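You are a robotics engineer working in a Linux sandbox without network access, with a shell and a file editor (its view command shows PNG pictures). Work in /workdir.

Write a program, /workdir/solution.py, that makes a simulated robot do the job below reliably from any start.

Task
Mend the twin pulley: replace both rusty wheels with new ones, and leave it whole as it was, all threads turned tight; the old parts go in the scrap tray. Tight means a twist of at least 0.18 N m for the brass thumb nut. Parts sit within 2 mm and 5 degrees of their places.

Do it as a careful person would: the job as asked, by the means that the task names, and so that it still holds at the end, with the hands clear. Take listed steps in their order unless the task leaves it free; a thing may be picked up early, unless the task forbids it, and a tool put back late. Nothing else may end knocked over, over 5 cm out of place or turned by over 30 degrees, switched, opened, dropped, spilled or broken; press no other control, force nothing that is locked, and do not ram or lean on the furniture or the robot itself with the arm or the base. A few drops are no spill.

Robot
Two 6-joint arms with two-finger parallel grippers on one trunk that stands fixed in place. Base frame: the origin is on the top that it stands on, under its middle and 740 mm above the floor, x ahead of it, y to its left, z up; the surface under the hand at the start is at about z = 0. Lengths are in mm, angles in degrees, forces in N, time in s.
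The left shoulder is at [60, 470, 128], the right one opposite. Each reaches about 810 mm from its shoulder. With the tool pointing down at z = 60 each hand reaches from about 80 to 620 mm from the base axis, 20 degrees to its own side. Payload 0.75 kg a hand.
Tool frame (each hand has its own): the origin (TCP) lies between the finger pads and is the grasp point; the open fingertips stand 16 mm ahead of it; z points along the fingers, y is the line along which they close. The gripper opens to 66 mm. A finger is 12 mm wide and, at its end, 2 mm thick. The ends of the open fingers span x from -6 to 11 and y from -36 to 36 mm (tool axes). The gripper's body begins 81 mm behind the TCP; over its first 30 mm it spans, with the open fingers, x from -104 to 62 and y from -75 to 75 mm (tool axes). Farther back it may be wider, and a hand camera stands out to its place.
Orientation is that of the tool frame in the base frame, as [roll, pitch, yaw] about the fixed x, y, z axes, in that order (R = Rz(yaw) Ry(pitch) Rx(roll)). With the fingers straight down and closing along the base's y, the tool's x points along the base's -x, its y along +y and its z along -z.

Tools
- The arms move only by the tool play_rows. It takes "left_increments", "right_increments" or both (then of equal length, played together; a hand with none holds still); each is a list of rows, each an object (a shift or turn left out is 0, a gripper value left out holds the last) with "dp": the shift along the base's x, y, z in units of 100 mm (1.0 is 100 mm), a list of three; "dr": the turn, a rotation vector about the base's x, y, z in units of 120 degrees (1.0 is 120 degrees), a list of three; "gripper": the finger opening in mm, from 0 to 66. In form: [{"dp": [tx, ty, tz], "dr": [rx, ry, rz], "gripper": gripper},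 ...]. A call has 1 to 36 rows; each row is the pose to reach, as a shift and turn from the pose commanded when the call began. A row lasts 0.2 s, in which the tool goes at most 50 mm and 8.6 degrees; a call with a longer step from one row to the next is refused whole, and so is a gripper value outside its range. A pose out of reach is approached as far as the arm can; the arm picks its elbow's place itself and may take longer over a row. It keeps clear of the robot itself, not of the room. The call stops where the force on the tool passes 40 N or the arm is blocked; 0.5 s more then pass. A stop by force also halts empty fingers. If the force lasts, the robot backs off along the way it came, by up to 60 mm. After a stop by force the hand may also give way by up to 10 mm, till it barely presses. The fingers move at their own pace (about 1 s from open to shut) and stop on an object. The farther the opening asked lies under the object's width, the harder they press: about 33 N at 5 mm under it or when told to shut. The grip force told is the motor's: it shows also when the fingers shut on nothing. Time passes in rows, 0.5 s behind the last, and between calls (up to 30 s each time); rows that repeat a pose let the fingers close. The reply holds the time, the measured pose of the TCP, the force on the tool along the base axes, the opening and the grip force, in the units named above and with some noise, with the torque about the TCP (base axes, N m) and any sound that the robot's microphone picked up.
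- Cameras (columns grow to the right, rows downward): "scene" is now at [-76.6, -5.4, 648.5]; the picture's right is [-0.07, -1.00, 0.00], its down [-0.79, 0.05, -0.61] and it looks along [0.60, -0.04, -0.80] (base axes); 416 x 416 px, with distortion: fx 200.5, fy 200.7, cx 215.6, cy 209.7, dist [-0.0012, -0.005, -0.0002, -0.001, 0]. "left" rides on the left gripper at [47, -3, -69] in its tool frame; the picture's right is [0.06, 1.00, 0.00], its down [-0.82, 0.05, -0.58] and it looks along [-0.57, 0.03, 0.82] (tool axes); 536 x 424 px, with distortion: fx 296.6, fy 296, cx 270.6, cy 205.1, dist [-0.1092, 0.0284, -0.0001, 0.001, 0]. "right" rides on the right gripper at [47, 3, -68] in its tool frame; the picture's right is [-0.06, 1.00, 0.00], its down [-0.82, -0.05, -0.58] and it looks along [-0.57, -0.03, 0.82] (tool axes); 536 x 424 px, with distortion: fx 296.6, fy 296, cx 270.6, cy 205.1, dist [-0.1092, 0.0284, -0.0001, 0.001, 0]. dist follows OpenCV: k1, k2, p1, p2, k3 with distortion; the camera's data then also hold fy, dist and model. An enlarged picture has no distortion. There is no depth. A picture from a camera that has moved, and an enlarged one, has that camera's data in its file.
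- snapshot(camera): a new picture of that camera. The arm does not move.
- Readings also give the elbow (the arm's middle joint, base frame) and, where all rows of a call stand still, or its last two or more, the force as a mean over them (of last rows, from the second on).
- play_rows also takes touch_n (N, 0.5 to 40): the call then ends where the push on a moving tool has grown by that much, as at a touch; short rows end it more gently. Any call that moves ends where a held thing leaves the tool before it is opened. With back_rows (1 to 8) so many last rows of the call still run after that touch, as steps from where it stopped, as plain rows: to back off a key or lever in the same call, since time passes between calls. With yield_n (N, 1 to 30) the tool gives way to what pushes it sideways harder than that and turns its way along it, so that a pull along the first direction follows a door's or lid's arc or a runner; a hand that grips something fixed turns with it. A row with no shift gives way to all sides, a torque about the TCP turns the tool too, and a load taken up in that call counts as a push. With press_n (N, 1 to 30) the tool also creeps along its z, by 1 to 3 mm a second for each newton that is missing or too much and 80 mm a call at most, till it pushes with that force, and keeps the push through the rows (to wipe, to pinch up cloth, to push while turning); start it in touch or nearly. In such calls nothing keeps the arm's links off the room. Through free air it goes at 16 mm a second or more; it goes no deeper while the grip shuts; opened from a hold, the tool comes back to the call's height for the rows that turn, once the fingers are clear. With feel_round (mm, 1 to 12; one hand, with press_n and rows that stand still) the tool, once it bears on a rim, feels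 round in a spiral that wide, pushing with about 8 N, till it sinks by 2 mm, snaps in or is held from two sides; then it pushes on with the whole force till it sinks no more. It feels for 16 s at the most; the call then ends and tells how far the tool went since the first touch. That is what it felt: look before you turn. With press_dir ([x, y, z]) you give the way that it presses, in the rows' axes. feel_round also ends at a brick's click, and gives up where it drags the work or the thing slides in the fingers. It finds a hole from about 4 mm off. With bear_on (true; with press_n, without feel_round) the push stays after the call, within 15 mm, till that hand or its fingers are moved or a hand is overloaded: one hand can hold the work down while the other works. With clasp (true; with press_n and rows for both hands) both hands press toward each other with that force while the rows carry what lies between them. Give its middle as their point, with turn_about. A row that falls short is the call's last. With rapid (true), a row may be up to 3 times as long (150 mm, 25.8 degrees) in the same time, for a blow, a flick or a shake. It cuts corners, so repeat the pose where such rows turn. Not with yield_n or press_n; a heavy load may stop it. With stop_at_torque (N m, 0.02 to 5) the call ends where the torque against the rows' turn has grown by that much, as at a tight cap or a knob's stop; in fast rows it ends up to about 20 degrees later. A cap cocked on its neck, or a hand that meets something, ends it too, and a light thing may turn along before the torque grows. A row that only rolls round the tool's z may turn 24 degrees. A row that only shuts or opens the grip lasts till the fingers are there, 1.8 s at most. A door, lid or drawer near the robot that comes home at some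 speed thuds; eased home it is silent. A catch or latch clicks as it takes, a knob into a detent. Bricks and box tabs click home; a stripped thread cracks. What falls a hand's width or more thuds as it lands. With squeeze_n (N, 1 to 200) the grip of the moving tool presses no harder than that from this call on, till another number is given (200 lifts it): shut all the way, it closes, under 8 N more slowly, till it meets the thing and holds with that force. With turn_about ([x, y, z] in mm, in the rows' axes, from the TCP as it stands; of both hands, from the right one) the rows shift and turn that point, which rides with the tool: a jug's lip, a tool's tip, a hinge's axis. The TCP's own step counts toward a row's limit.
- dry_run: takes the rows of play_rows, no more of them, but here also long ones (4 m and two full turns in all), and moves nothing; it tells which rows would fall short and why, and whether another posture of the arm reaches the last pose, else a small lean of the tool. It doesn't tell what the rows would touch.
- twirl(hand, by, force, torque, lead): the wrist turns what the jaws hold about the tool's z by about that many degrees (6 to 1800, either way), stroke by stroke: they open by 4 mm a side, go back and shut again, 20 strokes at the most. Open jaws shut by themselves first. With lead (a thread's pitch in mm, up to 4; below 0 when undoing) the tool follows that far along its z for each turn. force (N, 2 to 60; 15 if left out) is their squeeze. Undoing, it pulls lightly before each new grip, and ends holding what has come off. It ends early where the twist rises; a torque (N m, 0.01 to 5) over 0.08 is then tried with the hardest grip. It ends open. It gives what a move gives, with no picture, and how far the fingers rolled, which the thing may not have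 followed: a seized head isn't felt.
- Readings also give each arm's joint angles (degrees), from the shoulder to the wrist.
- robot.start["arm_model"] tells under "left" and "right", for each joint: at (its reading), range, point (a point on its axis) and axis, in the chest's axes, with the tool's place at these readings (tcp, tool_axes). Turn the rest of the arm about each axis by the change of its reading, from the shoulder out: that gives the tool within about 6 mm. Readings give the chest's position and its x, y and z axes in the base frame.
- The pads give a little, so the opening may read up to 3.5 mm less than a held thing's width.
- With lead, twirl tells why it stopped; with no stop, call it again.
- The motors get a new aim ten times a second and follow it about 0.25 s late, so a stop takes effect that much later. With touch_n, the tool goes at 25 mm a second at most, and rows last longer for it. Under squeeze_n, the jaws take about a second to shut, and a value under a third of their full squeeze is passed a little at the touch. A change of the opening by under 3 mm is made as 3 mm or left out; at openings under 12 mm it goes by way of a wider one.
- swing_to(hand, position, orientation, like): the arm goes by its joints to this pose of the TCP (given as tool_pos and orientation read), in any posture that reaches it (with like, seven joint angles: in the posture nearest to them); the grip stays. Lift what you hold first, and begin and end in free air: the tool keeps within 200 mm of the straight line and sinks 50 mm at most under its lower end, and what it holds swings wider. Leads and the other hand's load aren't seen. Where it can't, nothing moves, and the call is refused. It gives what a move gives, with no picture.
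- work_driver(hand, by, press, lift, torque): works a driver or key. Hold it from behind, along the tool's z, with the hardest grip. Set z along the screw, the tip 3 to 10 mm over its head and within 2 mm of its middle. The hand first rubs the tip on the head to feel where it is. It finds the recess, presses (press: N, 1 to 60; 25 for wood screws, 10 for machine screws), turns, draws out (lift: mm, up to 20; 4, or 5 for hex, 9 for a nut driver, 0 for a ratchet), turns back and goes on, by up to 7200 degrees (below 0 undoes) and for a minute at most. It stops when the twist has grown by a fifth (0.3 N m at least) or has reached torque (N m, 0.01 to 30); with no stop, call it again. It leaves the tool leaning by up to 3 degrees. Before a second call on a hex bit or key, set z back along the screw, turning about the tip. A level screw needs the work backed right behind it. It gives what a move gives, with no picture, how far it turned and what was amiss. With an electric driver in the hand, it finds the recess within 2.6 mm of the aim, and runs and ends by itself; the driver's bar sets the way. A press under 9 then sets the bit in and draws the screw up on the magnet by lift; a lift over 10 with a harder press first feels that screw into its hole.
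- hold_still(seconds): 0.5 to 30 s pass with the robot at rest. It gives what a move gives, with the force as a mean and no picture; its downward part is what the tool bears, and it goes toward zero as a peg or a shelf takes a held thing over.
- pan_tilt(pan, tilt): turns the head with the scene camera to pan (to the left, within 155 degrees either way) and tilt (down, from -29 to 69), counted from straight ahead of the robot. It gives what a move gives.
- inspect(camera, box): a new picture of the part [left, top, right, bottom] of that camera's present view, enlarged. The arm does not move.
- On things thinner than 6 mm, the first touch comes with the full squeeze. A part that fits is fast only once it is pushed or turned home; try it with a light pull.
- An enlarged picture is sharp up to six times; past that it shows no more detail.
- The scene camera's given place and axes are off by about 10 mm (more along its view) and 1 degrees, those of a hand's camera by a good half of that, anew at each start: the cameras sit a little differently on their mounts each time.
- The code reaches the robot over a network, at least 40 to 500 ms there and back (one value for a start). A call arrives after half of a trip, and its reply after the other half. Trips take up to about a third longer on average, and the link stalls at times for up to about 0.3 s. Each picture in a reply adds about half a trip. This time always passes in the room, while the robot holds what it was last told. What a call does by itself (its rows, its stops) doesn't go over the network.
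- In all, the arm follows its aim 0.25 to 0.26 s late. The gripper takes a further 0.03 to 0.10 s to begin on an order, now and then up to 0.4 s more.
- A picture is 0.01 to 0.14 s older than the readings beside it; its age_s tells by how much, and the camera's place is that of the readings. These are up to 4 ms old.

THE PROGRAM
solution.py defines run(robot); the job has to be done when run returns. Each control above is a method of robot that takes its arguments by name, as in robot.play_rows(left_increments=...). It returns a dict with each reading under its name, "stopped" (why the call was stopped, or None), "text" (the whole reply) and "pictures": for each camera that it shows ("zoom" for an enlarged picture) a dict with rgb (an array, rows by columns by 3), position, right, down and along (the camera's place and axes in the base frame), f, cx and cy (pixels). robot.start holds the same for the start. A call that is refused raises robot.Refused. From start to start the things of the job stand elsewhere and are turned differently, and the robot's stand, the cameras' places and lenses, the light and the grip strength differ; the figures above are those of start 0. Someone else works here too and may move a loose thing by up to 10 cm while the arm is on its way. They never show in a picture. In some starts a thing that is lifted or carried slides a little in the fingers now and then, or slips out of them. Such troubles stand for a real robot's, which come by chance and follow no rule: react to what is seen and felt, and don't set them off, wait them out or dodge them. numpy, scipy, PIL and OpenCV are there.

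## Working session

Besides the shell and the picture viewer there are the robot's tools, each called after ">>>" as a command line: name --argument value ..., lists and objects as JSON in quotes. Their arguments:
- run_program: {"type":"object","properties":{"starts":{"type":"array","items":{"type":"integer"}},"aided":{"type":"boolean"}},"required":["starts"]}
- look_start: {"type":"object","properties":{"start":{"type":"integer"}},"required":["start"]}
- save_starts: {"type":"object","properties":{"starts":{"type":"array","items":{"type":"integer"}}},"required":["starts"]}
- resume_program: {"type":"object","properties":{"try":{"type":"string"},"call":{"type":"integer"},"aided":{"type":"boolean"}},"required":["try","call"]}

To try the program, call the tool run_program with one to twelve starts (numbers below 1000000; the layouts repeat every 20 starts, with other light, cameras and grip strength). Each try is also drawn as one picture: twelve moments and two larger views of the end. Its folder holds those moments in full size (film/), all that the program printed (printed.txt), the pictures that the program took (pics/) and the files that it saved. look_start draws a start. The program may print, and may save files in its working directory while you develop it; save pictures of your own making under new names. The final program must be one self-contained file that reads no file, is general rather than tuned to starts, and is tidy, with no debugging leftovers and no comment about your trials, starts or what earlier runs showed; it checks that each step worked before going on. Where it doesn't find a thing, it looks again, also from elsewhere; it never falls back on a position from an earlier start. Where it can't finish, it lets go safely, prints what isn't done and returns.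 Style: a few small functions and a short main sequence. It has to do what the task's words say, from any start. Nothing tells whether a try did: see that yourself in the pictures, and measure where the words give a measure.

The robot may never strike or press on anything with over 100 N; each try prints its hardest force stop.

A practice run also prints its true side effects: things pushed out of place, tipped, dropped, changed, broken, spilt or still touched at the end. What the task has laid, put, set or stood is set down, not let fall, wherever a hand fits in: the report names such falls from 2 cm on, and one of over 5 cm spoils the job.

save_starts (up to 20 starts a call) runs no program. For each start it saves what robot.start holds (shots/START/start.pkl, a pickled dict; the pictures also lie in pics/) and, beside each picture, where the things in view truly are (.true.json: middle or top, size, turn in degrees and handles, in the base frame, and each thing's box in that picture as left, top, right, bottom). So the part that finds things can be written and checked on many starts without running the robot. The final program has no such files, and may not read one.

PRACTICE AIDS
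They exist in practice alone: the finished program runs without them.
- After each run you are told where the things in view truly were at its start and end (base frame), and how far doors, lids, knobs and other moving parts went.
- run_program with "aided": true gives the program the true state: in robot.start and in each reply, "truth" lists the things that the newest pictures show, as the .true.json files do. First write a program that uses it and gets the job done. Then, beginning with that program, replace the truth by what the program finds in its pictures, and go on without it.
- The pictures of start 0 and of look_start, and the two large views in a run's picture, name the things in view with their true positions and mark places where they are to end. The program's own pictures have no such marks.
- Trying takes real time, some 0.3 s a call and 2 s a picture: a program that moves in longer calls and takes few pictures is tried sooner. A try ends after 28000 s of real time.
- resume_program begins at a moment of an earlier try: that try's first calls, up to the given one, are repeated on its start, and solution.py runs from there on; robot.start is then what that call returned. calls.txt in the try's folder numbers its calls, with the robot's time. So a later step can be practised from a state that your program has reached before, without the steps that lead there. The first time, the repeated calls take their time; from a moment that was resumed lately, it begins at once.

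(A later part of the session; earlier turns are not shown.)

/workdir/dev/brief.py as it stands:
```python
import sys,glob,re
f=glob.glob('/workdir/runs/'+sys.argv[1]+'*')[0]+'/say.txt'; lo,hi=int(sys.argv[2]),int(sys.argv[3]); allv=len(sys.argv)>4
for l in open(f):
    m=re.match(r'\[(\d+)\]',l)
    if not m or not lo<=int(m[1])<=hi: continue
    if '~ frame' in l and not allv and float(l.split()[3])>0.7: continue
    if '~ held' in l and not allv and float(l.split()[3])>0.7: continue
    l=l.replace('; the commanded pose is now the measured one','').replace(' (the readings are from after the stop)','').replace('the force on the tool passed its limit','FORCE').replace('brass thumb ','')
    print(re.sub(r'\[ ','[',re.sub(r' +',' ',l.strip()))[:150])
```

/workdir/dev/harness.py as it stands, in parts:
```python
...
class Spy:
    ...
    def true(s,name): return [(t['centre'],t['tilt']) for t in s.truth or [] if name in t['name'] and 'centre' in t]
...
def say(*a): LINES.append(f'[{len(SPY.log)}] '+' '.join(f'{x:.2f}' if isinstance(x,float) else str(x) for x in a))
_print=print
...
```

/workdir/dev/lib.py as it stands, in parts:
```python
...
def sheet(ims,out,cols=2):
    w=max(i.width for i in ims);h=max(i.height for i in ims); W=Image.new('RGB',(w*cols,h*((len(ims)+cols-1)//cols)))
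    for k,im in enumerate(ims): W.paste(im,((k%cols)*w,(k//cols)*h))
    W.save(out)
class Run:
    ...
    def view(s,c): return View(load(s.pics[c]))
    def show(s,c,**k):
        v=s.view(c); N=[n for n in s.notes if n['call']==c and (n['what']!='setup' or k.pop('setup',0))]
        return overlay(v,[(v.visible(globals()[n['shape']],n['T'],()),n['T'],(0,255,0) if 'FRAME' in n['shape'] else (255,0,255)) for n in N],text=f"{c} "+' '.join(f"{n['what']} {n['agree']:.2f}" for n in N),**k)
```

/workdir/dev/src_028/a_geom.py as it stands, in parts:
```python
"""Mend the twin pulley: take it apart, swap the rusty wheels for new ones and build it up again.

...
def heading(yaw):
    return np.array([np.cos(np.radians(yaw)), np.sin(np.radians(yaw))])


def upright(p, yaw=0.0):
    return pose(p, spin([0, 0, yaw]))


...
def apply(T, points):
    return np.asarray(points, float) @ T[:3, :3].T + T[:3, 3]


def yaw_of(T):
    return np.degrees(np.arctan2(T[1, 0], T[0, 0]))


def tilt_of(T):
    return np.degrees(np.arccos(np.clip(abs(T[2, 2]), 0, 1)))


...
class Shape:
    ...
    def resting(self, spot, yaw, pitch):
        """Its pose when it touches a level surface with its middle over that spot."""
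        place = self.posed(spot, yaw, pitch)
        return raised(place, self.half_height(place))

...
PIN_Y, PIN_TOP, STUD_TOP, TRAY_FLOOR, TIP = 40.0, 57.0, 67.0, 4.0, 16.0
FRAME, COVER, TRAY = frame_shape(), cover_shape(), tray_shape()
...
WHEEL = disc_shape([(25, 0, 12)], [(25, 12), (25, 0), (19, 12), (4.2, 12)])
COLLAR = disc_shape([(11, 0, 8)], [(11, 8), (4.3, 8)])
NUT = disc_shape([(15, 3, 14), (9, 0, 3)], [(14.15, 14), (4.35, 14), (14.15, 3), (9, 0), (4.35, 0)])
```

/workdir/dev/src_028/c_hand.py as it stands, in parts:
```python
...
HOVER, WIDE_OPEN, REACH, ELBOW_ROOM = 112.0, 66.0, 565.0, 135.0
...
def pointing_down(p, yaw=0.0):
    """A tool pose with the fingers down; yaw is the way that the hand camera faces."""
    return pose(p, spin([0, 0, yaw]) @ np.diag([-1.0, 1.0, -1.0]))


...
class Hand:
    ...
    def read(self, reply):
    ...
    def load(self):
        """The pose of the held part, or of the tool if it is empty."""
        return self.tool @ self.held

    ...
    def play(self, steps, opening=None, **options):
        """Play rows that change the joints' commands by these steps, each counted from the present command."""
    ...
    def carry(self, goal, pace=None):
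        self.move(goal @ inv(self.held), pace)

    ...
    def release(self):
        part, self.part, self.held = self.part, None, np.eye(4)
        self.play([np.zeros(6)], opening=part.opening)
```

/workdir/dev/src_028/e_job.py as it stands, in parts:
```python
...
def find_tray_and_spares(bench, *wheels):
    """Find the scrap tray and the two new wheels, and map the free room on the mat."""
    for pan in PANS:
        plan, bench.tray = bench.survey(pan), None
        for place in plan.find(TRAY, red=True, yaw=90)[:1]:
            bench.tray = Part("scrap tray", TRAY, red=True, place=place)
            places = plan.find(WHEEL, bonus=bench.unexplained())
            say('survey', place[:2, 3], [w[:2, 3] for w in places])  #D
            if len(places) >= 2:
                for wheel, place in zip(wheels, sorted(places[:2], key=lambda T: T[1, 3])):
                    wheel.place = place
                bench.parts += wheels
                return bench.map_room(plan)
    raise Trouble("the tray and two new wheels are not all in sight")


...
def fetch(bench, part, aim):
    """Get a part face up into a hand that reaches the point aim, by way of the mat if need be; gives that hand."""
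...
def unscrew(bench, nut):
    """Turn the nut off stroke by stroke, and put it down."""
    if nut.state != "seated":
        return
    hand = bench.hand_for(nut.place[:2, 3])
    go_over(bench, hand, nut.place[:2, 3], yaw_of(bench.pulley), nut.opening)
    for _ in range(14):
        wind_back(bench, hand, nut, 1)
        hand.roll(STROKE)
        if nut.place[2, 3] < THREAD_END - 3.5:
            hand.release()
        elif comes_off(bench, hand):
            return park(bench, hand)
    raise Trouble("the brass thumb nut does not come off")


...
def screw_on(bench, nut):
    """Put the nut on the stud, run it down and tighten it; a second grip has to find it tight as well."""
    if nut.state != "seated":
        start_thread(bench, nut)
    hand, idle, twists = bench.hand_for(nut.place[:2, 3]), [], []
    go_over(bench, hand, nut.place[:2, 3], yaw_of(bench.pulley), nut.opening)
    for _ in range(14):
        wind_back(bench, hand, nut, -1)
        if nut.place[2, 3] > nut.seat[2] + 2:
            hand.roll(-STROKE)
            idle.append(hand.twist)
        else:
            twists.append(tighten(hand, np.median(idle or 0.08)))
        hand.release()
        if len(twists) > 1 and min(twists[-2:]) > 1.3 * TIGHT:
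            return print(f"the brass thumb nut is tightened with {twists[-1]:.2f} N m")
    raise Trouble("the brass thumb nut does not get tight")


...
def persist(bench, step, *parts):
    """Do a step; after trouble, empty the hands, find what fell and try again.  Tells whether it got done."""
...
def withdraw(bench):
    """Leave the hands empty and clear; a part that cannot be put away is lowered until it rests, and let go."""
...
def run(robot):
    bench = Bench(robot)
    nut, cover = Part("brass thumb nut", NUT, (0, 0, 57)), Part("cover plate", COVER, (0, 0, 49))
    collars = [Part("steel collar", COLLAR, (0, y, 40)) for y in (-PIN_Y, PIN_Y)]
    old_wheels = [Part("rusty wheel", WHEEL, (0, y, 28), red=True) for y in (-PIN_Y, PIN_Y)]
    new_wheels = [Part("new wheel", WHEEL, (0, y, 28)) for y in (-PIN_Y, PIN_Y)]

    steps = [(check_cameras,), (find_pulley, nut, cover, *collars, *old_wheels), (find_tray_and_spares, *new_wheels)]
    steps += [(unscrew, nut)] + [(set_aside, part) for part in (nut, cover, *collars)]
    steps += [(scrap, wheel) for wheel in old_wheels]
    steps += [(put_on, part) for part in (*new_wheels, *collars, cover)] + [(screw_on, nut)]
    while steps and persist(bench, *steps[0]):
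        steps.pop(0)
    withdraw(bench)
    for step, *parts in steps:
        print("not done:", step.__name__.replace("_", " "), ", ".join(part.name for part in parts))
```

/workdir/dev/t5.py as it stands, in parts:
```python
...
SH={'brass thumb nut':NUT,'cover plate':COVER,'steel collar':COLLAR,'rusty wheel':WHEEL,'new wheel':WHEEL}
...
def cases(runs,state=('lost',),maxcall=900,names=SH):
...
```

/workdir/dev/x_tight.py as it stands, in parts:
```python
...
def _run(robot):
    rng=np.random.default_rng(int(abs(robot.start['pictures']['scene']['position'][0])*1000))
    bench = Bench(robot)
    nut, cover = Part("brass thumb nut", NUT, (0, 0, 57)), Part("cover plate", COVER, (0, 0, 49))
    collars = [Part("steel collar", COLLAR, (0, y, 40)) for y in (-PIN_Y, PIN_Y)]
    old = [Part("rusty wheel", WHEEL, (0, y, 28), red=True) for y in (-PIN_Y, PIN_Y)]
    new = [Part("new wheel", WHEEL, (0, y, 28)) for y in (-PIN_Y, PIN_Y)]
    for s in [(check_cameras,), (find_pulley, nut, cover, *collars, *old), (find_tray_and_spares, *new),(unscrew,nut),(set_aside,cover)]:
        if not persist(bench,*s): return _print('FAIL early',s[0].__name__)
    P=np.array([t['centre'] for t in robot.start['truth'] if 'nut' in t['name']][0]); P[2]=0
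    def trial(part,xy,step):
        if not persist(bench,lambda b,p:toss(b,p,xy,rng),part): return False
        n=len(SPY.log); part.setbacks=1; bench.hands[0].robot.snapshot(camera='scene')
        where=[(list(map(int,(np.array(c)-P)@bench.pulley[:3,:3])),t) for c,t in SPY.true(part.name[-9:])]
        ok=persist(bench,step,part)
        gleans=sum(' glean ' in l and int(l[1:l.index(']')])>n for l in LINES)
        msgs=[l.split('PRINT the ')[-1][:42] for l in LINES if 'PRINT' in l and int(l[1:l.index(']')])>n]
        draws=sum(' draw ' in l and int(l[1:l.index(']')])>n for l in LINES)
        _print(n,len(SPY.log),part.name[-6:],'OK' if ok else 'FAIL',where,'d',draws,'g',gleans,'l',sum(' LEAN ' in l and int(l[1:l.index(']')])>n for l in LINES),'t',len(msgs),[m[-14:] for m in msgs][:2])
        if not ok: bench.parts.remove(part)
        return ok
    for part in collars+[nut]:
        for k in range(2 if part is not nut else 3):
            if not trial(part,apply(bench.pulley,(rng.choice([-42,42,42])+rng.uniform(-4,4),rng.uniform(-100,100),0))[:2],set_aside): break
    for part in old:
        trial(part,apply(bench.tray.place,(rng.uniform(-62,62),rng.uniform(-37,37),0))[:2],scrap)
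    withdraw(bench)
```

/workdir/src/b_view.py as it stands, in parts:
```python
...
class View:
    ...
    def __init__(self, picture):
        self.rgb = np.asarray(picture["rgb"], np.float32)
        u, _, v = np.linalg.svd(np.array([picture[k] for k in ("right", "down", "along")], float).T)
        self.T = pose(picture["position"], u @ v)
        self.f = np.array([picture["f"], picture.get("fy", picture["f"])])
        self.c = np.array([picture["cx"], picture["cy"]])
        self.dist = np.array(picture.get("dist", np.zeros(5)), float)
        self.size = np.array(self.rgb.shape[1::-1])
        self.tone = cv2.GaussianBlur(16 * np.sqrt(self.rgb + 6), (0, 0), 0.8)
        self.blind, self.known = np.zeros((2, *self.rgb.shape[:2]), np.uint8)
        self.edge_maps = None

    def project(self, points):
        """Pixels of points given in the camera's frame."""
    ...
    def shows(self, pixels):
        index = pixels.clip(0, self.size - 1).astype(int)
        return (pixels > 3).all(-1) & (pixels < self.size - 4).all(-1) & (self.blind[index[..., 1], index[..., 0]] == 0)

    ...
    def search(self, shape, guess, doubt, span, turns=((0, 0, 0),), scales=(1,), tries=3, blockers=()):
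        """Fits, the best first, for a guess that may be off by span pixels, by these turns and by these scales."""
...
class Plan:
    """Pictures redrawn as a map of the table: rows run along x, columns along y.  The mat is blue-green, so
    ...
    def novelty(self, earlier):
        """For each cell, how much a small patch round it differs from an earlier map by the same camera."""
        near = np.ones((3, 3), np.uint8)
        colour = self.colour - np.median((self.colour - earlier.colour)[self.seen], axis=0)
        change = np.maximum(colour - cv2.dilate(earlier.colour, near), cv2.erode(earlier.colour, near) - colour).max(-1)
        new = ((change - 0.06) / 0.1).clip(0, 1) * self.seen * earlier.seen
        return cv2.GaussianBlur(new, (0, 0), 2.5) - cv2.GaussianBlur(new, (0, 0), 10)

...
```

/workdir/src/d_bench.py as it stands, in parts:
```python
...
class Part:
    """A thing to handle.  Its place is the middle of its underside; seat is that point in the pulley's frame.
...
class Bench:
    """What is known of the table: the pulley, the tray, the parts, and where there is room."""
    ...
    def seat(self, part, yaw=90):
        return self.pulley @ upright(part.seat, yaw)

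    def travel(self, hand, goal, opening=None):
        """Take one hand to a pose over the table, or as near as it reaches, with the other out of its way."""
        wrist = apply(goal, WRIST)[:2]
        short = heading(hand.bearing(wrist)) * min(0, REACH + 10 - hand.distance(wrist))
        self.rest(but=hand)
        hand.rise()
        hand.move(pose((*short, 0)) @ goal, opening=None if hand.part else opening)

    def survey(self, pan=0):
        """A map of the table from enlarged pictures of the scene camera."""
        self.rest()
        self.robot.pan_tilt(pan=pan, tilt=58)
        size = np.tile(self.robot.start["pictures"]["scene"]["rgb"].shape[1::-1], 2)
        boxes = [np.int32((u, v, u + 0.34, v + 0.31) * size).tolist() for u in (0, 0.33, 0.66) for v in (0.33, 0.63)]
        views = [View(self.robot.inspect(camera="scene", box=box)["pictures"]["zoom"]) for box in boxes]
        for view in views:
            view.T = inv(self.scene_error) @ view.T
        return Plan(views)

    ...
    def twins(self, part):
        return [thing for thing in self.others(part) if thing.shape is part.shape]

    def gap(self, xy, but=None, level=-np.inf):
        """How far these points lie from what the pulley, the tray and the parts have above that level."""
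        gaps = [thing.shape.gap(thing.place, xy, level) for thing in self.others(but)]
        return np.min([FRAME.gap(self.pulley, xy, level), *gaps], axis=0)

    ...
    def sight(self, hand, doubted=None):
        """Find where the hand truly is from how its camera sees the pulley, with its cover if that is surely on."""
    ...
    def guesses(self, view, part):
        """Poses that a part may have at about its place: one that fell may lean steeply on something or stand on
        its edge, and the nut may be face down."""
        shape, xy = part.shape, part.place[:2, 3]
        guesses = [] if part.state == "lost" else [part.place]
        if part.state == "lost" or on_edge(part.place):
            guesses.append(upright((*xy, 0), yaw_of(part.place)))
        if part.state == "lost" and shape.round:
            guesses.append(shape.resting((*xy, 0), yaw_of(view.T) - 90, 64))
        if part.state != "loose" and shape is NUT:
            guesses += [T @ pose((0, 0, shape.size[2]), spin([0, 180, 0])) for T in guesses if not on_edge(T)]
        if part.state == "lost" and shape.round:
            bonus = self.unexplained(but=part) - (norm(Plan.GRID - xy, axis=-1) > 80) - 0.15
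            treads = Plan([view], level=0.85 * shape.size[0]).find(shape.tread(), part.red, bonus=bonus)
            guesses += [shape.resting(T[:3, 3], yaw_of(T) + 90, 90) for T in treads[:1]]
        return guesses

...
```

```bash
cd /workdir && sed -i 's/if part.state == "lost" and shape.round:\n            guesses.append(shape.resting/XX/' src/d_bench.py && python3 - <<'EOF'
p='/workdir/src/d_bench.py'
s=open(p).read()
a='''        if part.state == "lost" and shape.round:
            guesses.append(shape.resting'''
assert s.count(a)==1
s=s.replace(a,'''        if part.state == "lost" and shape.round and part.elusive:
            guesses.append(shape.resting''')
open(p,'w').write(s)
EOF
sed -n '/def guesses/,/def plausible/p' src/d_bench.py
cat > dev/x_over.py <<'EOF'

# artificial drops from above the pins, to practise the recovery
def print(*a):
    say('PRINT',*a)
    if 'not done' in str(a[0]) or 'tightened' in str(a[0]): _print(*a)
def toss(bench,part,xy,z,rng):
    hand=fetch(bench,part,xy)
    facing=bench.facing(hand,Part('x',part.shape,place=bench.seat(part),state='seated'))
    bench.travel(hand,pointing_down((*xy,HOVER),facing)); bench.sight(hand)
    hand.carry(upright((*xy,z),facing))
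    hand.release(); hand.play([np.zeros(6)]*3)
    part.state,part.place='lost',upright((*hand.load[:2,3],0),yaw_of(hand.load))
_job=_run
def _run(robot):
    rng=np.random.default_rng(int(abs(robot.start['pictures']['scene']['position'][0])*1000)+SEED)
    bench = Bench(robot)
    nut, cover = Part("brass thumb nut", NUT, (0, 0, 57)), Part("cover plate", COVER, (0, 0, 49))
    collars = [Part("steel collar", COLLAR, (0, y, 40)) for y in (-PIN_Y, PIN_Y)]
    old = [Part("rusty wheel", WHEEL, (0, y, 28), red=True) for y in (-PIN_Y, PIN_Y)]
    new = [Part("new wheel", WHEEL, (0, y, 28)) for y in (-PIN_Y, PIN_Y)]
    for s in [(check_cameras,), (find_pulley, nut, cover, *collars, *old), (find_tray_and_spares, *new),(unscrew,nut),(set_aside,cover)]+[(set_aside,c) for c in collars]:
        if not persist(bench,*s): return _print('FAIL early',s[0].__name__)
    P=np.array([t['centre'] for t in robot.start['truth'] if 'nut' in t['name']][0]); P[2]=0
    def trial(part,step):
        xy=bench.seat(part)[:2,3]+rng.uniform(3,28)*heading(rng.uniform(0,360)); z=rng.uniform(72,98)
        if not persist(bench,lambda b,p:toss(b,p,xy,z,rng),part): return False
        n=len(SPY.log); part.setbacks=1; bench.hands[0].robot.snapshot(camera='scene')
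        where=[(list(map(int,(np.array(c)-P)@bench.pulley[:3,:3])),t) for c,t in SPY.true(part.name[-9:])]
        known=[(q.middle-bench.pulley[:3,3])@bench.pulley[:3,:3] for q in bench.twins(part)]
        where=[w for w in where if all(norm(w[0]-k)>16 for k in known)]
        ok=persist(bench,step,part)
        after=[l for l in LINES if int(l[1:l.index(']')])>n]
        msgs=[l.split('PRINT the ')[-1] for l in after if 'PRINT' in l]
        _print(n,len(SPY.log),part.name[:5],'OK' if ok else 'FAIL',*[(*w[0],w[1]) for w in where],''.join(k[0]*sum(f' {k} ' in l for l in after) for k in ('draw','glean','LEAN','stopped')),len(msgs) or '',*[m[-12:] for m in msgs][:1])
        return ok
    plan=PLAN(old,new,collars,cover,nut)
    for what,part,step in plan:
        if not (trial(part,step) if what else persist(bench,step,part)): break
    withdraw(bench)
SEED=0
def PLAN(old,new,collars,cover,nut):
    return [(1,old[0],set_aside),(1,old[0],scrap),(1,old[1],set_aside),(1,old[1],scrap),(1,new[0],set_aside),(1,new[0],put_on),(1,new[1],set_aside),(1,new[1],put_on)]
EOF
./build.sh dev/x_over.py
```

```text
    def guesses(self, view, part):
        """Poses that a part may have at about its place: one that fell may lean steeply on something or stand on
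        its edge, and the nut may be face down."""
        shape, xy = part.shape, part.place[:2, 3]
        guesses = [] if part.state == "lost" else [part.place]
        if part.state == "lost" or on_edge(part.place):
            guesses.append(upright((*xy, 0), yaw_of(part.place)))
        if part.state == "lost" and shape.round and part.elusive:
            guesses.append(shape.resting((*xy, 0), yaw_of(view.T) - 90, 64))
        if part.state != "loose" and shape is NUT:
            guesses += [T @ pose((0, 0, shape.size[2]), spin([0, 180, 0])) for T in guesses if not on_edge(T)]
        if part.state == "lost" and shape.round:
            bonus = self.unexplained(but=part) - (norm(Plan.GRID - xy, axis=-1) > 80) - 0.15
            treads = Plan([view], level=0.85 * shape.size[0]).find(shape.tread(), part.red, bonus=bonus)
            guesses += [shape.resting(T[:3, 3], yaw_of(T) + 90, 90) for T in treads[:1]]
        return guesses

    def plausible(self, part, guess, seen):
1578 solution.py
```

>>> run_program --starts '[213,214,215,216,217,218,220,223]' --aided true

```text
start 213: the program ran to its end; ended at 538 s after 416 calls; force stops 0; side effects: none; picture: runs/030_start213/film.png
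truly, at the start (base frame, mm): new wheel middle [273.0, -211.0, 6.0], turned -171.0 degrees; new wheel middle [102.0, -84.0, 6.0], turned 1.0 degrees; pulley cover plate middle [240.0, -30.0, 53.0], turned -90.0 degrees; brass thumb nut middle [240.0, -30.0, 64.0], turned -90.0 degrees; rusty wheel middle [240.0, 10.0, 34.0], turned -90.0 degrees; rusty wheel middle [240.0, -70.0, 34.0], turned -90.0 degrees; scrap tray top [230.0, 280.0, 4.0], turned -90.0 degrees; leaflet middle [492.0, -27.0, 133.0], turned -101.0 degrees; scrap tray middle [230.0, 280.0, 14.0], turned -90.0 degrees
truly, at the end (base frame, mm): new wheel middle [273.0, -211.0, 6.0], turned -171.0 degrees; steel collar middle [335.0, 97.0, 4.0], turned -69.0 degrees; new wheel middle [102.0, -84.0, 6.0], turned 1.0 degrees; steel collar middle [195.0, -204.0, 4.0], turned -121.0 degrees; pulley cover plate middle [33.0, -200.0, 4.0], turned -90.0 degrees; brass thumb nut middle [146.0, -155.0, 7.0], turned -174.0 degrees; rusty wheel middle [240.0, 10.0, 34.0], turned -89.0 degrees; rusty wheel middle [347.0, 480.0, 25.0], turned 96.0 degrees; scrap tray top [230.0, 280.0, 4.0], turned -90.0 degrees; scrap tray middle [230.0, 280.0, 14.0], turned -90.0 degrees
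225 415 rusty FAIL (131, 264, 25, 90)  6 e to be seen

start 214: the program ran to its end; ended at 880 s after 675 calls; force stops 0; side effects: none; picture: runs/030_start214/film.png
truly, at the start (base frame, mm): new wheel middle [427.0, -78.0, 6.0], turned -41.0 degrees; new wheel middle [357.0, -310.0, 6.0], turned 60.0 degrees; pulley cover plate middle [290.0, -30.0, 53.0], turned -90.0 degrees; brass thumb nut middle [290.0, -30.0, 64.0], turned -90.0 degrees; rusty wheel middle [290.0, 10.0, 34.0], turned -90.0 degrees; rusty wheel middle [290.0, -70.0, 34.0], turned -90.0 degrees; scrap tray top [280.0, 280.0, 4.0], turned -90.0 degrees; scrap tray middle [280.0, 280.0, 14.0], turned -90.0 degrees; leaflet middle [600.0, 42.0, 133.0], turned -84.0 degrees
truly, at the end (base frame, mm): new wheel middle [427.0, -78.0, 6.0], turned -41.0 degrees; steel collar middle [371.0, 118.0, 4.0], turned -53.0 degrees; new wheel middle [275.0, -86.0, 50.0], turned 94.0 degrees; steel collar middle [388.0, -148.0, 4.0], turned -132.0 degrees; pulley cover plate middle [228.0, -267.0, 4.0], turned -90.0 degrees; brass thumb nut middle [197.0, -151.0, 7.0], turned -170.0 degrees; rusty wheel middle [274.0, 243.0, 10.0], turned 45.0 degrees; rusty wheel middle [270.0, 324.0, 10.0], turned -28.0 degrees; scrap tray top [270.0, 280.0, 4.0], turned -90.0 degrees; scrap tray middle [270.0, 280.0, 14.0], turned -90.0 degrees
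225 264 rusty OK (-64, -35, 15, 25)  
281 342 rusty OK (67, -93, 5, 180)  
360 394 rusty OK (-65, 6, 5, 180)  
410 447 rusty OK (10, 27, 61, 179)  
466 674 new w FAIL (-17, -55, 49, 90) g 6 e to be seen

start 215: the program ran to its end; ended at 723 s after 547 calls; force stops 0; side effects: sp rusty0 on the floor; picture: runs/030_start215/film.png
truly, at the start (base frame, mm): new wheel middle [185.0, -152.0, 6.0], turned 162.0 degrees; new wheel middle [152.0, 28.0, 6.0], turned -16.0 degrees; pulley cover plate middle [290.0, 20.0, 53.0], turned -90.0 degrees; brass thumb nut middle [290.0, 20.0, 64.0], turned -90.0 degrees; rusty wheel middle [290.0, 60.0, 34.0], turned -90.0 degrees; rusty wheel middle [290.0, -20.0, 34.0], turned -90.0 degrees; scrap tray top [280.0, 330.0, 4.0], turned -90.0 degrees; leaflet middle [543.0, -63.0, 133.0], turned -88.0 degrees; scrap tray middle [280.0, 330.0, 14.0], turned -90.0 degrees
truly, at the end (base frame, mm): new wheel middle [185.0, -152.0, 6.0], turned 162.0 degrees; steel collar middle [294.0, 190.0, 4.0], turned -48.0 degrees; new wheel middle [152.0, 27.0, 6.0], turned -15.0 degrees; steel collar middle [292.0, -150.0, 4.0], turned -134.0 degrees; pulley cover plate middle [86.0, 193.0, 4.0], turned -90.0 degrees; brass thumb nut middle [199.0, 157.0, 7.0], turned -171.0 degrees; rusty wheel middle [279.0, 364.0, 10.0], turned -76.0 degrees; scrap tray top [277.0, 330.0, 4.0], turned -90.0 degrees; scrap tray middle [277.0, 330.0, 14.0], turned -90.0 degrees
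229 266 rusty OK (-57, -95, 17, 150)  
284 339 rusty OK (-58, -85, 17, 29)  
354 546 rusty FAIL (-27, 55, 51, 90)  6 e to be seen

start 216: the program ran to its end; ended at 415 s after 345 calls; force stops 0; side effects: none; picture: runs/030_start216/film.png
truly, at the start (base frame, mm): new wheel middle [237.0, -496.0, 6.0], turned 118.0 degrees; new wheel middle [127.0, -296.0, 6.0], turned -162.0 degrees; pulley cover plate middle [140.0, -80.0, 53.0], turned -90.0 degrees; brass thumb nut middle [140.0, -80.0, 64.0], turned -90.0 degrees; rusty wheel middle [140.0, -40.0, 34.0], turned -90.0 degrees; rusty wheel middle [140.0, -120.0, 34.0], turned -90.0 degrees; scrap tray top [130.0, 230.0, 4.0], turned -90.0 degrees; leaflet middle [374.0, -108.0, 133.0], turned -89.0 degrees; scrap tray middle [130.0, 230.0, 14.0], turned -90.0 degrees
truly, at the end (base frame, mm): new wheel middle [237.0, -496.0, 6.0], turned 118.0 degrees; new wheel middle [127.0, -296.0, 6.0], turned -162.0 degrees; pulley cover plate middle [140.0, -77.0, 69.0], turned -90.0 degrees; brass thumb nut middle [39.0, -148.0, 7.0], turned 162.0 degrees; rusty wheel middle [140.0, -40.0, 34.0], turned -90.0 degrees; rusty wheel middle [140.0, -120.0, 34.0], turned -90.0 degrees; scrap tray top [130.0, 230.0, 4.0], turned -90.0 degrees; scrap tray middle [130.0, 230.0, 14.0], turned -90.0 degrees; leaflet middle [374.0, -108.0, 133.0], turned -89.0 degrees
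FAIL early set_aside

start 217: the program ran to its end; ended at 1518 s after 960 calls; force stops 0; side effects: none; picture: runs/030_start217/film.png
truly, at the start (base frame, mm): new wheel middle [329.0, -7.0, 6.0], turned -9.0 degrees; new wheel middle [310.0, -233.0, 6.0], turned -140.0 degrees; pulley cover plate middle [240.0, -30.0, 53.0], turned -90.0 degrees; brass thumb nut middle [240.0, -30.0, 64.0], turned -90.0 degrees; rusty wheel middle [240.0, 10.0, 34.0], turned -90.0 degrees; rusty wheel middle [240.0, -70.0, 34.0], turned -90.0 degrees; scrap tray top [230.0, 280.0, 4.0], turned -90.0 degrees; leaflet middle [501.0, -109.0, 133.0], turned -95.0 degrees; scrap tray middle [230.0, 280.0, 14.0], turned -90.0 degrees
truly, at the end (base frame, mm): new wheel middle [240.0, 10.0, 34.0], turned 134.0 degrees; steel collar middle [334.0, 101.0, 4.0], turned -48.0 degrees; new wheel middle [240.0, -70.0, 34.0], turned 29.0 degrees; steel collar middle [241.0, -201.0, 4.0], turned -120.0 degrees; pulley cover plate middle [33.0, -207.0, 4.0], turned -89.0 degrees; brass thumb nut middle [141.0, -155.0, 7.0], turned -169.0 degrees; rusty wheel middle [234.0, 230.0, 10.0], turned 145.0 degrees; rusty wheel middle [233.0, 308.0, 10.0], turned 176.0 degrees; scrap tray top [231.0, 279.0, 4.0], turned -89.0 degrees; scrap tray middle [231.0, 279.0, 14.0], turned -89.0 degrees; leaflet middle [501.0, -109.0, 133.0], turned -95.0 degrees
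232 266 rusty OK (77, -40, 6, 180)  
283 346 rusty OK (-86, -86, 6, 0)  
360 395 rusty OK (-74, 91, 6, 180)  
411 596 rusty OK (-173, 57, 25, 90) gss 3 e to be seen
613 647 new w OK (6, -47, 62, 1)  
664 727 new w OK (-61, -82, 16, 154)  
746 778 new w OK (64, 31, 16, 24)  
795 958 new w OK (154, -100, 24, 90) gss 3 e to be seen

start 218: the program ran to its end; ended at 916 s after 670 calls; force stops 0; side effects: none; picture: runs/030_start218/film.png
truly, at the start (base frame, mm): new wheel middle [142.0, -44.0, 6.0], turned 9.0 degrees; new wheel middle [223.0, -271.0, 6.0], turned -118.0 degrees; pulley cover plate middle [290.0, 20.0, 53.0], turned -90.0 degrees; brass thumb nut middle [290.0, 20.0, 64.0], turned -90.0 degrees; rusty wheel middle [290.0, 60.0, 34.0], turned -90.0 degrees; rusty wheel middle [290.0, -20.0, 34.0], turned -90.0 degrees; scrap tray top [280.0, 330.0, 4.0], turned -90.0 degrees; leaflet middle [505.0, -70.0, 133.0], turned -107.0 degrees; scrap tray middle [280.0, 330.0, 14.0], turned -90.0 degrees
truly, at the end (base frame, mm): new wheel middle [290.0, 60.0, 34.0], turned 73.0 degrees; steel collar middle [377.0, 144.0, 4.0], turned -71.0 degrees; new wheel middle [290.0, -20.0, 34.0], turned 13.0 degrees; steel collar middle [285.0, -147.0, 4.0], turned -121.0 degrees; pulley cover plate middle [77.0, 182.0, 4.0], turned -90.0 degrees; brass thumb nut middle [189.0, 138.0, 7.0], turned -180.0 degrees; rusty wheel middle [290.0, 282.0, 10.0], turned 157.0 degrees; rusty wheel middle [281.0, 367.0, 10.0], turned 133.0 degrees; scrap tray top [279.0, 330.0, 4.0], turned -90.0 degrees; scrap tray middle [279.0, 330.0, 14.0], turned -90.0 degrees
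228 271 rusty OK (105, -33, 5, 0) L 
288 333 rusty OK (91, -70, 5, 0) L 1 der the hand
349 383 rusty OK (-66, 39, 5, 180)  
399 435 rusty OK (-76, 73, 5, 0)  
455 492 new w OK (-107, -64, 11, 16)  
508 553 new w OK (-14, -75, 34, 0)  
575 607 new w OK (84, 18, 5, 180)  
624 668 new w OK (93, 66, 5, 0)

start 220: the program ran to its end; ended at 790 s after 555 calls; force stops 0; side effects: none; picture: runs/030_start220/film.png
truly, at the start (base frame, mm): new wheel middle [276.0, -268.0, 6.0], turned -166.0 degrees; new wheel middle [141.0, -208.0, 6.0], turned -126.0 degrees; pulley cover plate middle [290.0, -80.0, 53.0], turned -90.0 degrees; brass thumb nut middle [290.0, -80.0, 64.0], turned -90.0 degrees; rusty wheel middle [290.0, -40.0, 34.0], turned -90.0 degrees; rusty wheel middle [290.0, -120.0, 34.0], turned -90.0 degrees; scrap tray top [280.0, 230.0, 4.0], turned -90.0 degrees; leaflet middle [529.0, -85.0, 133.0], turned -88.0 degrees; scrap tray middle [280.0, 230.0, 14.0], turned -90.0 degrees
truly, at the end (base frame, mm): new wheel middle [276.0, -268.0, 6.0], turned -166.0 degrees; steel collar middle [352.0, -246.0, 4.0], turned -115.0 degrees; new wheel middle [141.0, -208.0, 6.0], turned -126.0 degrees; steel collar middle [198.0, -263.0, 4.0], turned -120.0 degrees; pulley cover plate middle [332.0, -381.0, 4.0], turned -90.0 degrees; brass thumb nut middle [188.0, -133.0, 7.0], turned -163.0 degrees; rusty wheel middle [277.0, -44.0, 51.0], turned -84.0 degrees; rusty wheel middle [280.0, 272.0, 10.0], turned -8.0 degrees; scrap tray top [280.0, 230.0, 4.0], turned -90.0 degrees; scrap tray middle [280.0, 230.0, 14.0], turned -90.0 degrees
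217 272 rusty OK (114, -66, 6, 180) LL 1 der the hand
290 355 rusty OK (-80, -8, 6, 0)  
370 554 rusty FAIL (-13, 36, 51, 59)  6 e to be seen

start 223: the program ran to its end; ended at 1227 s after 986 calls; force stops 0; side effects: none; picture: runs/030_start223/film.png
truly, at the start (base frame, mm): new wheel middle [137.0, -105.0, 6.0], turned 121.0 degrees; new wheel middle [261.0, -276.0, 6.0], turned -115.0 degrees; pulley cover plate middle [240.0, -80.0, 53.0], turned -90.0 degrees; brass thumb nut middle [240.0, -80.0, 64.0], turned -90.0 degrees; rusty wheel middle [240.0, -40.0, 34.0], turned -90.0 degrees; rusty wheel middle [240.0, -120.0, 34.0], turned -90.0 degrees; scrap tray top [230.0, 230.0, 4.0], turned -90.0 degrees; leaflet middle [502.0, -30.0, 133.0], turned -95.0 degrees; scrap tray middle [230.0, 230.0, 14.0], turned -90.0 degrees
truly, at the end (base frame, mm): new wheel middle [240.0, -40.0, 34.0], turned 104.0 degrees; steel collar middle [110.0, -245.0, 4.0], turned -103.0 degrees; new wheel middle [240.0, -120.0, 34.0], turned 111.0 degrees; steel collar middle [183.0, -246.0, 4.0], turned -122.0 degrees; pulley cover plate middle [30.0, -197.0, 4.0], turned -90.0 degrees; brass thumb nut middle [147.0, -188.0, 7.0], turned -169.0 degrees; rusty wheel middle [228.0, 183.0, 10.0], turned -33.0 degrees; rusty wheel middle [225.0, 261.0, 10.0], turned 74.0 degrees; scrap tray top [224.0, 231.0, 4.0], turned -90.0 degrees; scrap tray middle [224.0, 231.0, 14.0], turned -90.0 degrees
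227 264 rusty OK (85, -114, 5, 0)  
282 364 rusty OK (124, -28, 5, 0) Ls 1 he left hand
385 418 rusty OK (6, 27, 61, 1)  
438 475 rusty OK (79, 43, 5, 0)  
516 575 new w OK (-60, -60, 17, 30)  1 e to be seen
593 744 new w OK (140, -20, 23, 90) g 2 e to be seen
785 817 new w OK (-76, 63, 5, 180)  
832 984 new w OK (-19, 41, 42, 130)  2 e to be seen
```

```bash
cd /workdir; python3 dev/brief.py 030_start216 135 240 | grep -v 'line' | cut -c1-150 | head -50; python3 - <<'EOF'
exec(open('/workdir/dev/lib.py').read())
ims=[]
for run,lo,n in (('030_start216',150,4),('030_start214',466,4),('030_start215',354,4),('030_start220',370,4)):
    R=Run(run); cs=[x['call'] for x in R.notes if x['what']=='setup' and x['call']>lo]
    cs=[cs[0],cs[1],cs[3],cs[6]]
    ims+=[R.show(c,scale=0.75) for c in cs]
sheet(ims,'/workdir/dev/m.png',4)
EOF
```

```text
[135] take nut 28.70 [3. -0.4 20.6] [-0.4 -1.3 0. ]
[140] pulled 73.74 [-0.3 2.3 -1.3]
[149] felt 12.06 [-1.3 -6.6 12.8]
[150] set down nut [29.6 -152.7 0.1] 0.00 0.00 0.77 [-0.6 -2.9 3.7]
[161] take cover plate 32.30 [-23.9 0.6 16.4] [-0.3 0.6 0.7]
[162] stopped stopped in row 9 (right hand): the held thing left the tool []
[163] PRINT the cover plate slipped in the right hand
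[165] ~ spot cover plate lost nothing
[184] ~ spot cover plate lost nothing
[186] ~ spot cover plate lost nothing
[188] ~ spot cover plate lost nothing
[188] PRINT the cover plate is nowhere to be seen
[190] ~ spot cover plate lost nothing
[209] ~ spot cover plate lost nothing
[211] ~ spot cover plate lost nothing
[213] ~ spot cover plate lost nothing
[213] PRINT the cover plate is nowhere to be seen
[223] ~ spot cover plate lost nothing
```

View /workdir/dev/m.png

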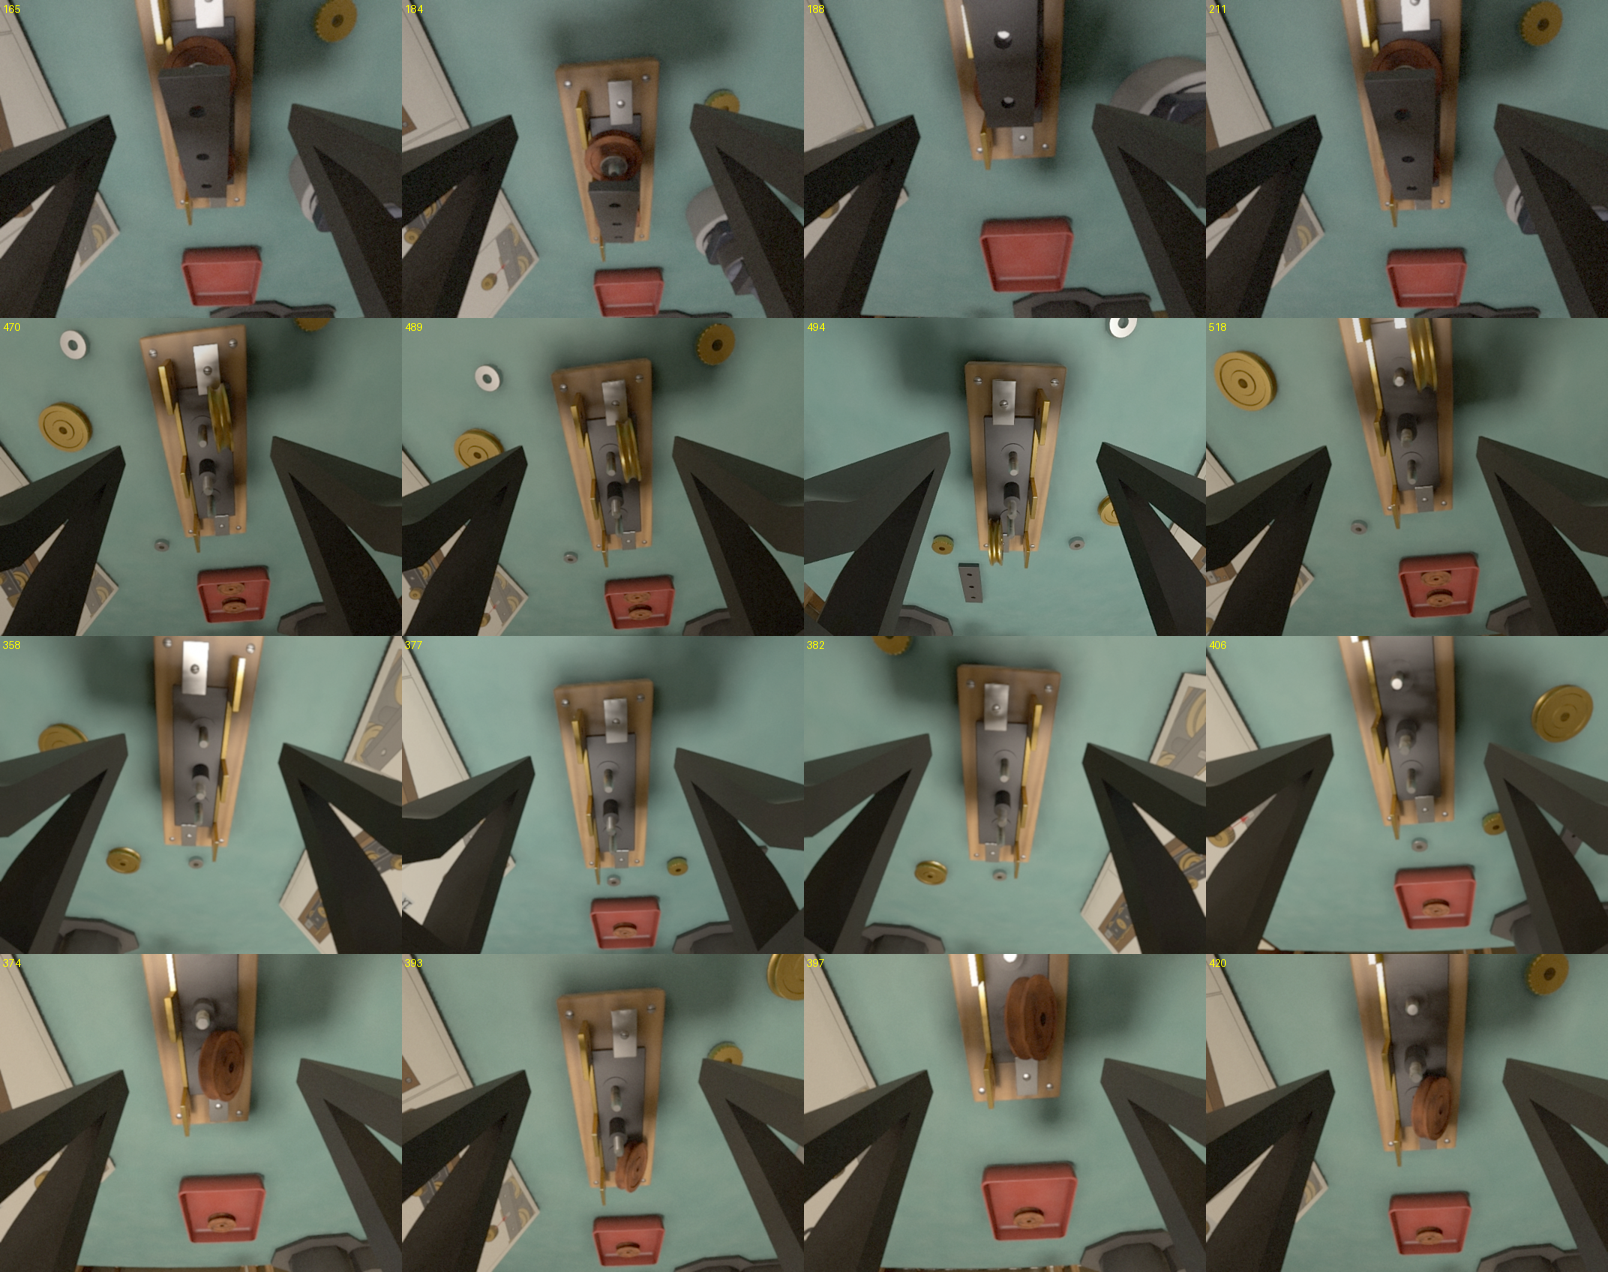

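```bash
cd /workdir && cat > dev/t26.py <<'EOF'
exec(open('/workdir/dev/t5.py').read().split("if __name__")[0])
def allway(case):
    d,n,v,pul,tr,B=case; sh=SH[n['name']]
    if v.T[2,3]<175 or v.T[2,3]>250: return
    xy=n['guess'][:2,3]
    if FRAME.gap(pul,xy)>10: return
    bl=[(FRAME,inv(v.T)@pul)]+[(SH[a],inv(v.T)@p) for a,s,p in n['parts'] if s=='seated']
    fits=[]
    for yaw in range(0,360,45):
        g=sh.resting((*xy,24),yaw,72)
        turns=[(a,b,0) for a in (-15,0,15) for b in (-16,0,16)]
        fits+=v.search(sh,inv(v.T)@g,(8,60,60,12,12,.1),90,turns,(1,),2,bl)
    fits.sort(key=lambda f:-f[1]); out=[]
    on=[(p,t) for p,t in tr if FRAME.gap(pul,p[:2])<0 and t>40 and v.shows(v.project(apply(inv(v.T),p)))]
    best={}
    for T,a in fits:
        s=v.T@T; m=apply(s,(0,0,sh.size[2]/2)); e=min([norm(m-p) for p,t in on]+[999])
        best.setdefault(e<9,f'{a:.2f} t{tilt_of(s):.0f} sl{np.degrees(np.arccos(abs(T[:3,2]@T[:3,3])/norm(T[:3,3]))):.0f} {apply(inv(pul),m)}')
    return f"{d} {n['call']} {[t for p,t in on]} TRUE {best.get(True)} | FALSE {best.get(False)}"
def whole(run): return [r for r in map(allway,cases([run],maxcall=2000,names=('new wheel','rusty wheel'))) if r][-7:]
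with Pool(2) as p:
    for r in sum(p.map(whole,['030_start214','030_start215','030_start220','030_start223']),[]): print(r)
EOF
timeout 560 python3 dev/t26.py
```

```text
030214 470 [90] TRUE None | FALSE 0.67 t85 sl87 [  9. -21.  54.]
030214 489 [90] TRUE None | FALSE 0.62 t82 sl87 [ 21. -69.  51.]
030214 491 [90] TRUE None | FALSE 0.61 t88 sl80 [ 25. -10.  37.]
030214 494 [90] TRUE None | FALSE 0.77 t83 sl88 [19. 25. 69.]
030214 521 [] TRUE None | FALSE 0.83 t79 sl86 [-31.  35.  30.]
030214 533 [90] TRUE None | FALSE 0.88 t84 sl86 [ 23. -27.  34.]
030214 599 [90] TRUE None | FALSE 0.84 t87 sl86 [  8. -40.  63.]
030215 288 [] TRUE None | FALSE 0.65 t86 sl85 [ 23. -16.  44.]
030215 358 [] TRUE None | FALSE 0.58 t88 sl86 [20.  2. 56.]
030215 377 [] TRUE None | FALSE 0.67 t88 sl85 [ 21. -10.  53.]
030215 380 [] TRUE None | FALSE 0.65 t88 sl90 [  8. -12.  49.]
030215 382 [] TRUE None | FALSE 0.64 t85 sl86 [20. 46. 61.]
030215 406 [] TRUE None | FALSE 0.72 t82 sl86 [18.  9. 65.]
030215 452 [] TRUE None | FALSE 0.69 t83 sl88 [ 16. -11.  68.]
030220 220 [] TRUE None | FALSE 0.85 t88 sl85 [ 22. -23.  56.]
030220 294 [] TRUE None | FALSE 0.62 t83 sl90 [ 20. -74.  44.]
030220 374 [59] TRUE 0.38 t60 sl47 [-14.  39.  54.] | FALSE 0.86 t83 sl85 [19. 36. 69.]
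030220 393 [59] TRUE None | FALSE 0.78 t86 sl86 [  9. -51.  49.]
030220 395 [59] TRUE None | FALSE 0.50 t88 sl82 [ 22. -12.  51.]
030220 397 [59] TRUE None | FALSE 0.63 t85 sl86 [22. 24. 44.]
030223 520 [] TRUE None | FALSE 0.76 t87 sl85 [ 22. -20.  55.]
030223 539 [] TRUE None | FALSE 0.78 t87 sl86 [  7. -35.  62.]
030223 541 [] TRUE None | FALSE 0.68 t81 sl89 [20. 21. 72.]
030223 543 [] TRUE None | FALSE 0.96 t80 sl86 [-27.  30.  34.]
030223 597 [] TRUE None | FALSE 0.91 t89 sl86 [ 10. -30.  56.]
030223 788 [] TRUE None | FALSE 0.96 t84 sl87 [-34.   5.  19.]
030223 836 [130] TRUE 0.52 t47 sl40 [-24.  41.  43.] | FALSE 0.88 t74 sl90 [12. 32. 66.]
```

```bash
cd /workdir && python3 dev/brief.py 030_start217 411 600 | grep -v 'line\|lost nothing' | cut -c1-150 | head -32; python3 - <<'EOF'
exec(open('/workdir/dev/lib.py').read())
ims=[]
for run,lo in (('030_start213',225),('030_start217',411),('030_start217',795),('030_start223',593)):
    R=Run(run); ins=[i+1 for i,(n,k,r) in enumerate(R.log) if n=='inspect']
    cs=[c for c in ins if c>lo][:6]
    pl=Plan([R.view(c) for c in cs]); first=Plan([R.view(c) for c in ins[6:12]])
    nov=pl.novelty(first)
    a=(np.exp(pl.colour)*pl.seen[...,None]/255).clip(0,1)**0.6*255
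    b=np.dstack([pl.red*255,pl.filled*160,(nov/0.35).clip(0,1)*255])
    ims+=[Image.fromarray(np.uint8(x[::-1,::-1])).resize((680,415)) for x in (a,b)]
sheet(ims,'/workdir/dev/m.png',2)
EOF
```

```text
[439] PRINT the rusty wheel is nowhere to be seen
[465] PRINT the rusty wheel is nowhere to be seen
[473] glean [69. 39.] right 20.00 [-0.3 -0.1 -0.9] 57.34 [([329.0, -7.0, 6.0], 0), ([310.0, -233.0, 6.0], 0), ([67.0, 27.0, 25.0], 90), ([232.0, 309.0
[482] felt 21.59 [-0.1 -2.4 11. ]
[484] pinched 11.80 [81.5 37.7 17. ] [1.9 -2.5 6.8]
[491] ~ held 0.10 [-3.9 -0.3 -0.9] [0.1 -0. -0. ]
[495] felt 18.30 [0.1 -1.2 8.9]
[496] set down rusty wheel [163.4 -231.9 6.3] 0.00 0.00 1.94 [-0.8 -0.2 6.1]
[500] ~ spot rusty wheel 1.00 [-14.3 -6.8 23. ] [-68.5 69.7 68.6]
[500] seen [150.4 -222.9 23. ] 89.97 [([329.0, -7.0, 6.0], 0), ([310.0, -233.0, 6.0], 0), ([161.0, -218.0, 25.0], 90), ([232.0, 309.0, 10.0], 0)]
[502] ~ spot rusty wheel 0.95 [0.6 -0.1 2. ] [0.1 0.7 0. ]
[502] seen [152.1 -222. 22.4] 90.70 [([329.0, -7.0, 6.0], 0), ([310.0, -233.0, 6.0], 0), ([161.0, -218.0, 25.0], 90), ([232.0, 309.0, 10.0], 0)]
[504] ~ spot rusty wheel 0.95 [0.2 0. 0.2] [-0. 0.4 -0. ]
[504] seen [152.3 -221.9 22.1] 91.08 [([329.0, -7.0, 6.0], 0), ([310.0, -233.0, 6.0], 0), ([161.0, -218.0, 25.0], 90), ([232.0, 309.0, 10.0], 0)]
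[507] ~ spot rusty wheel 0.77 [-3.1 0.1 -1.2] [-0.1 -0.5 0. ]
[507] seen [151.2 -222.4 25.2] 90.55 [([329.0, -7.0, 6.0], 0), ([310.0, -233.0, 6.0], 0), ([161.0, -218.0, 25.0], 90), ([232.0, 309.0, 10.0], 0)]
[520] take rusty wheel 48.70 [10. -1.1 7.9] [0.9 0.6 0.5]
[522] stopped None ["row 18 (row 18: the arm would meet the robot's body; short by 6.0 mm and 2.0 degrees)"]
[524] stopped None ["row 1 (row 1: the arm would meet the robot's body; short by 10.0 mm and 1.0 degrees)"]
[524] PRINT the right arm was unable to get there
[532] felt 11.41 [-2.9 0.6 6.4]
[533] set down rusty wheel [311.9 -436.6 18.3] 18.81 48.81 44.70 [-1.4 -0.5 2.8]
[537] ~ spot rusty wheel 0.89 [-9.1 3.1 -0.3] [-0.8 0.5 0. ]
[537] seen [314. -427.2 -0.3] 0.95 [([329.0, -7.0, 6.0], 0), ([310.0, -233.0, 6.0], 0), ([322.0, -429.0, 6.0], 180), ([232.0, 309.0, 10.0], 0)]
[539] ~ spot rusty wheel 0.91 [0.5 0.1 -0.3] [-1.1 -0.3 -0. ]
[539] seen [314.2 -427.8 -0.6] 1.15 [([329.0, -7.0, 6.0], 0), ([310.0, -233.0, 6.0], 0), ([322.0, -429.0, 6.0], 180), ([232.0, 309.0, 10.0], 0)]
[542] ~ spot rusty wheel 0.92 [0.7 0.1 0.9] [-0.1 0.4 -0. ]
[542] seen [314.5 -428.5 0.3] 0.40 [([329.0, -7.0, 6.0], 0), ([310.0, -233.0, 6.0], 0), ([322.0, -429.0, 6.0], 180), ([232.0, 309.0, 10.0], 0)]
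[557] take rusty wheel 49.20 [5.6 -1.7 17.3] [-1.5 0.6 3.3]
[560] ~ held 0.63 [2.3 -0. -0.1] [0.3 -0.6 -0. ]
[566] felt 11.61 [-0.3 -4. 7.5]
[567] set down rusty wheel [128.8 -70. -0.3] 0.00 0.00 1.51 [-0.3 -0.8 0.3]
```

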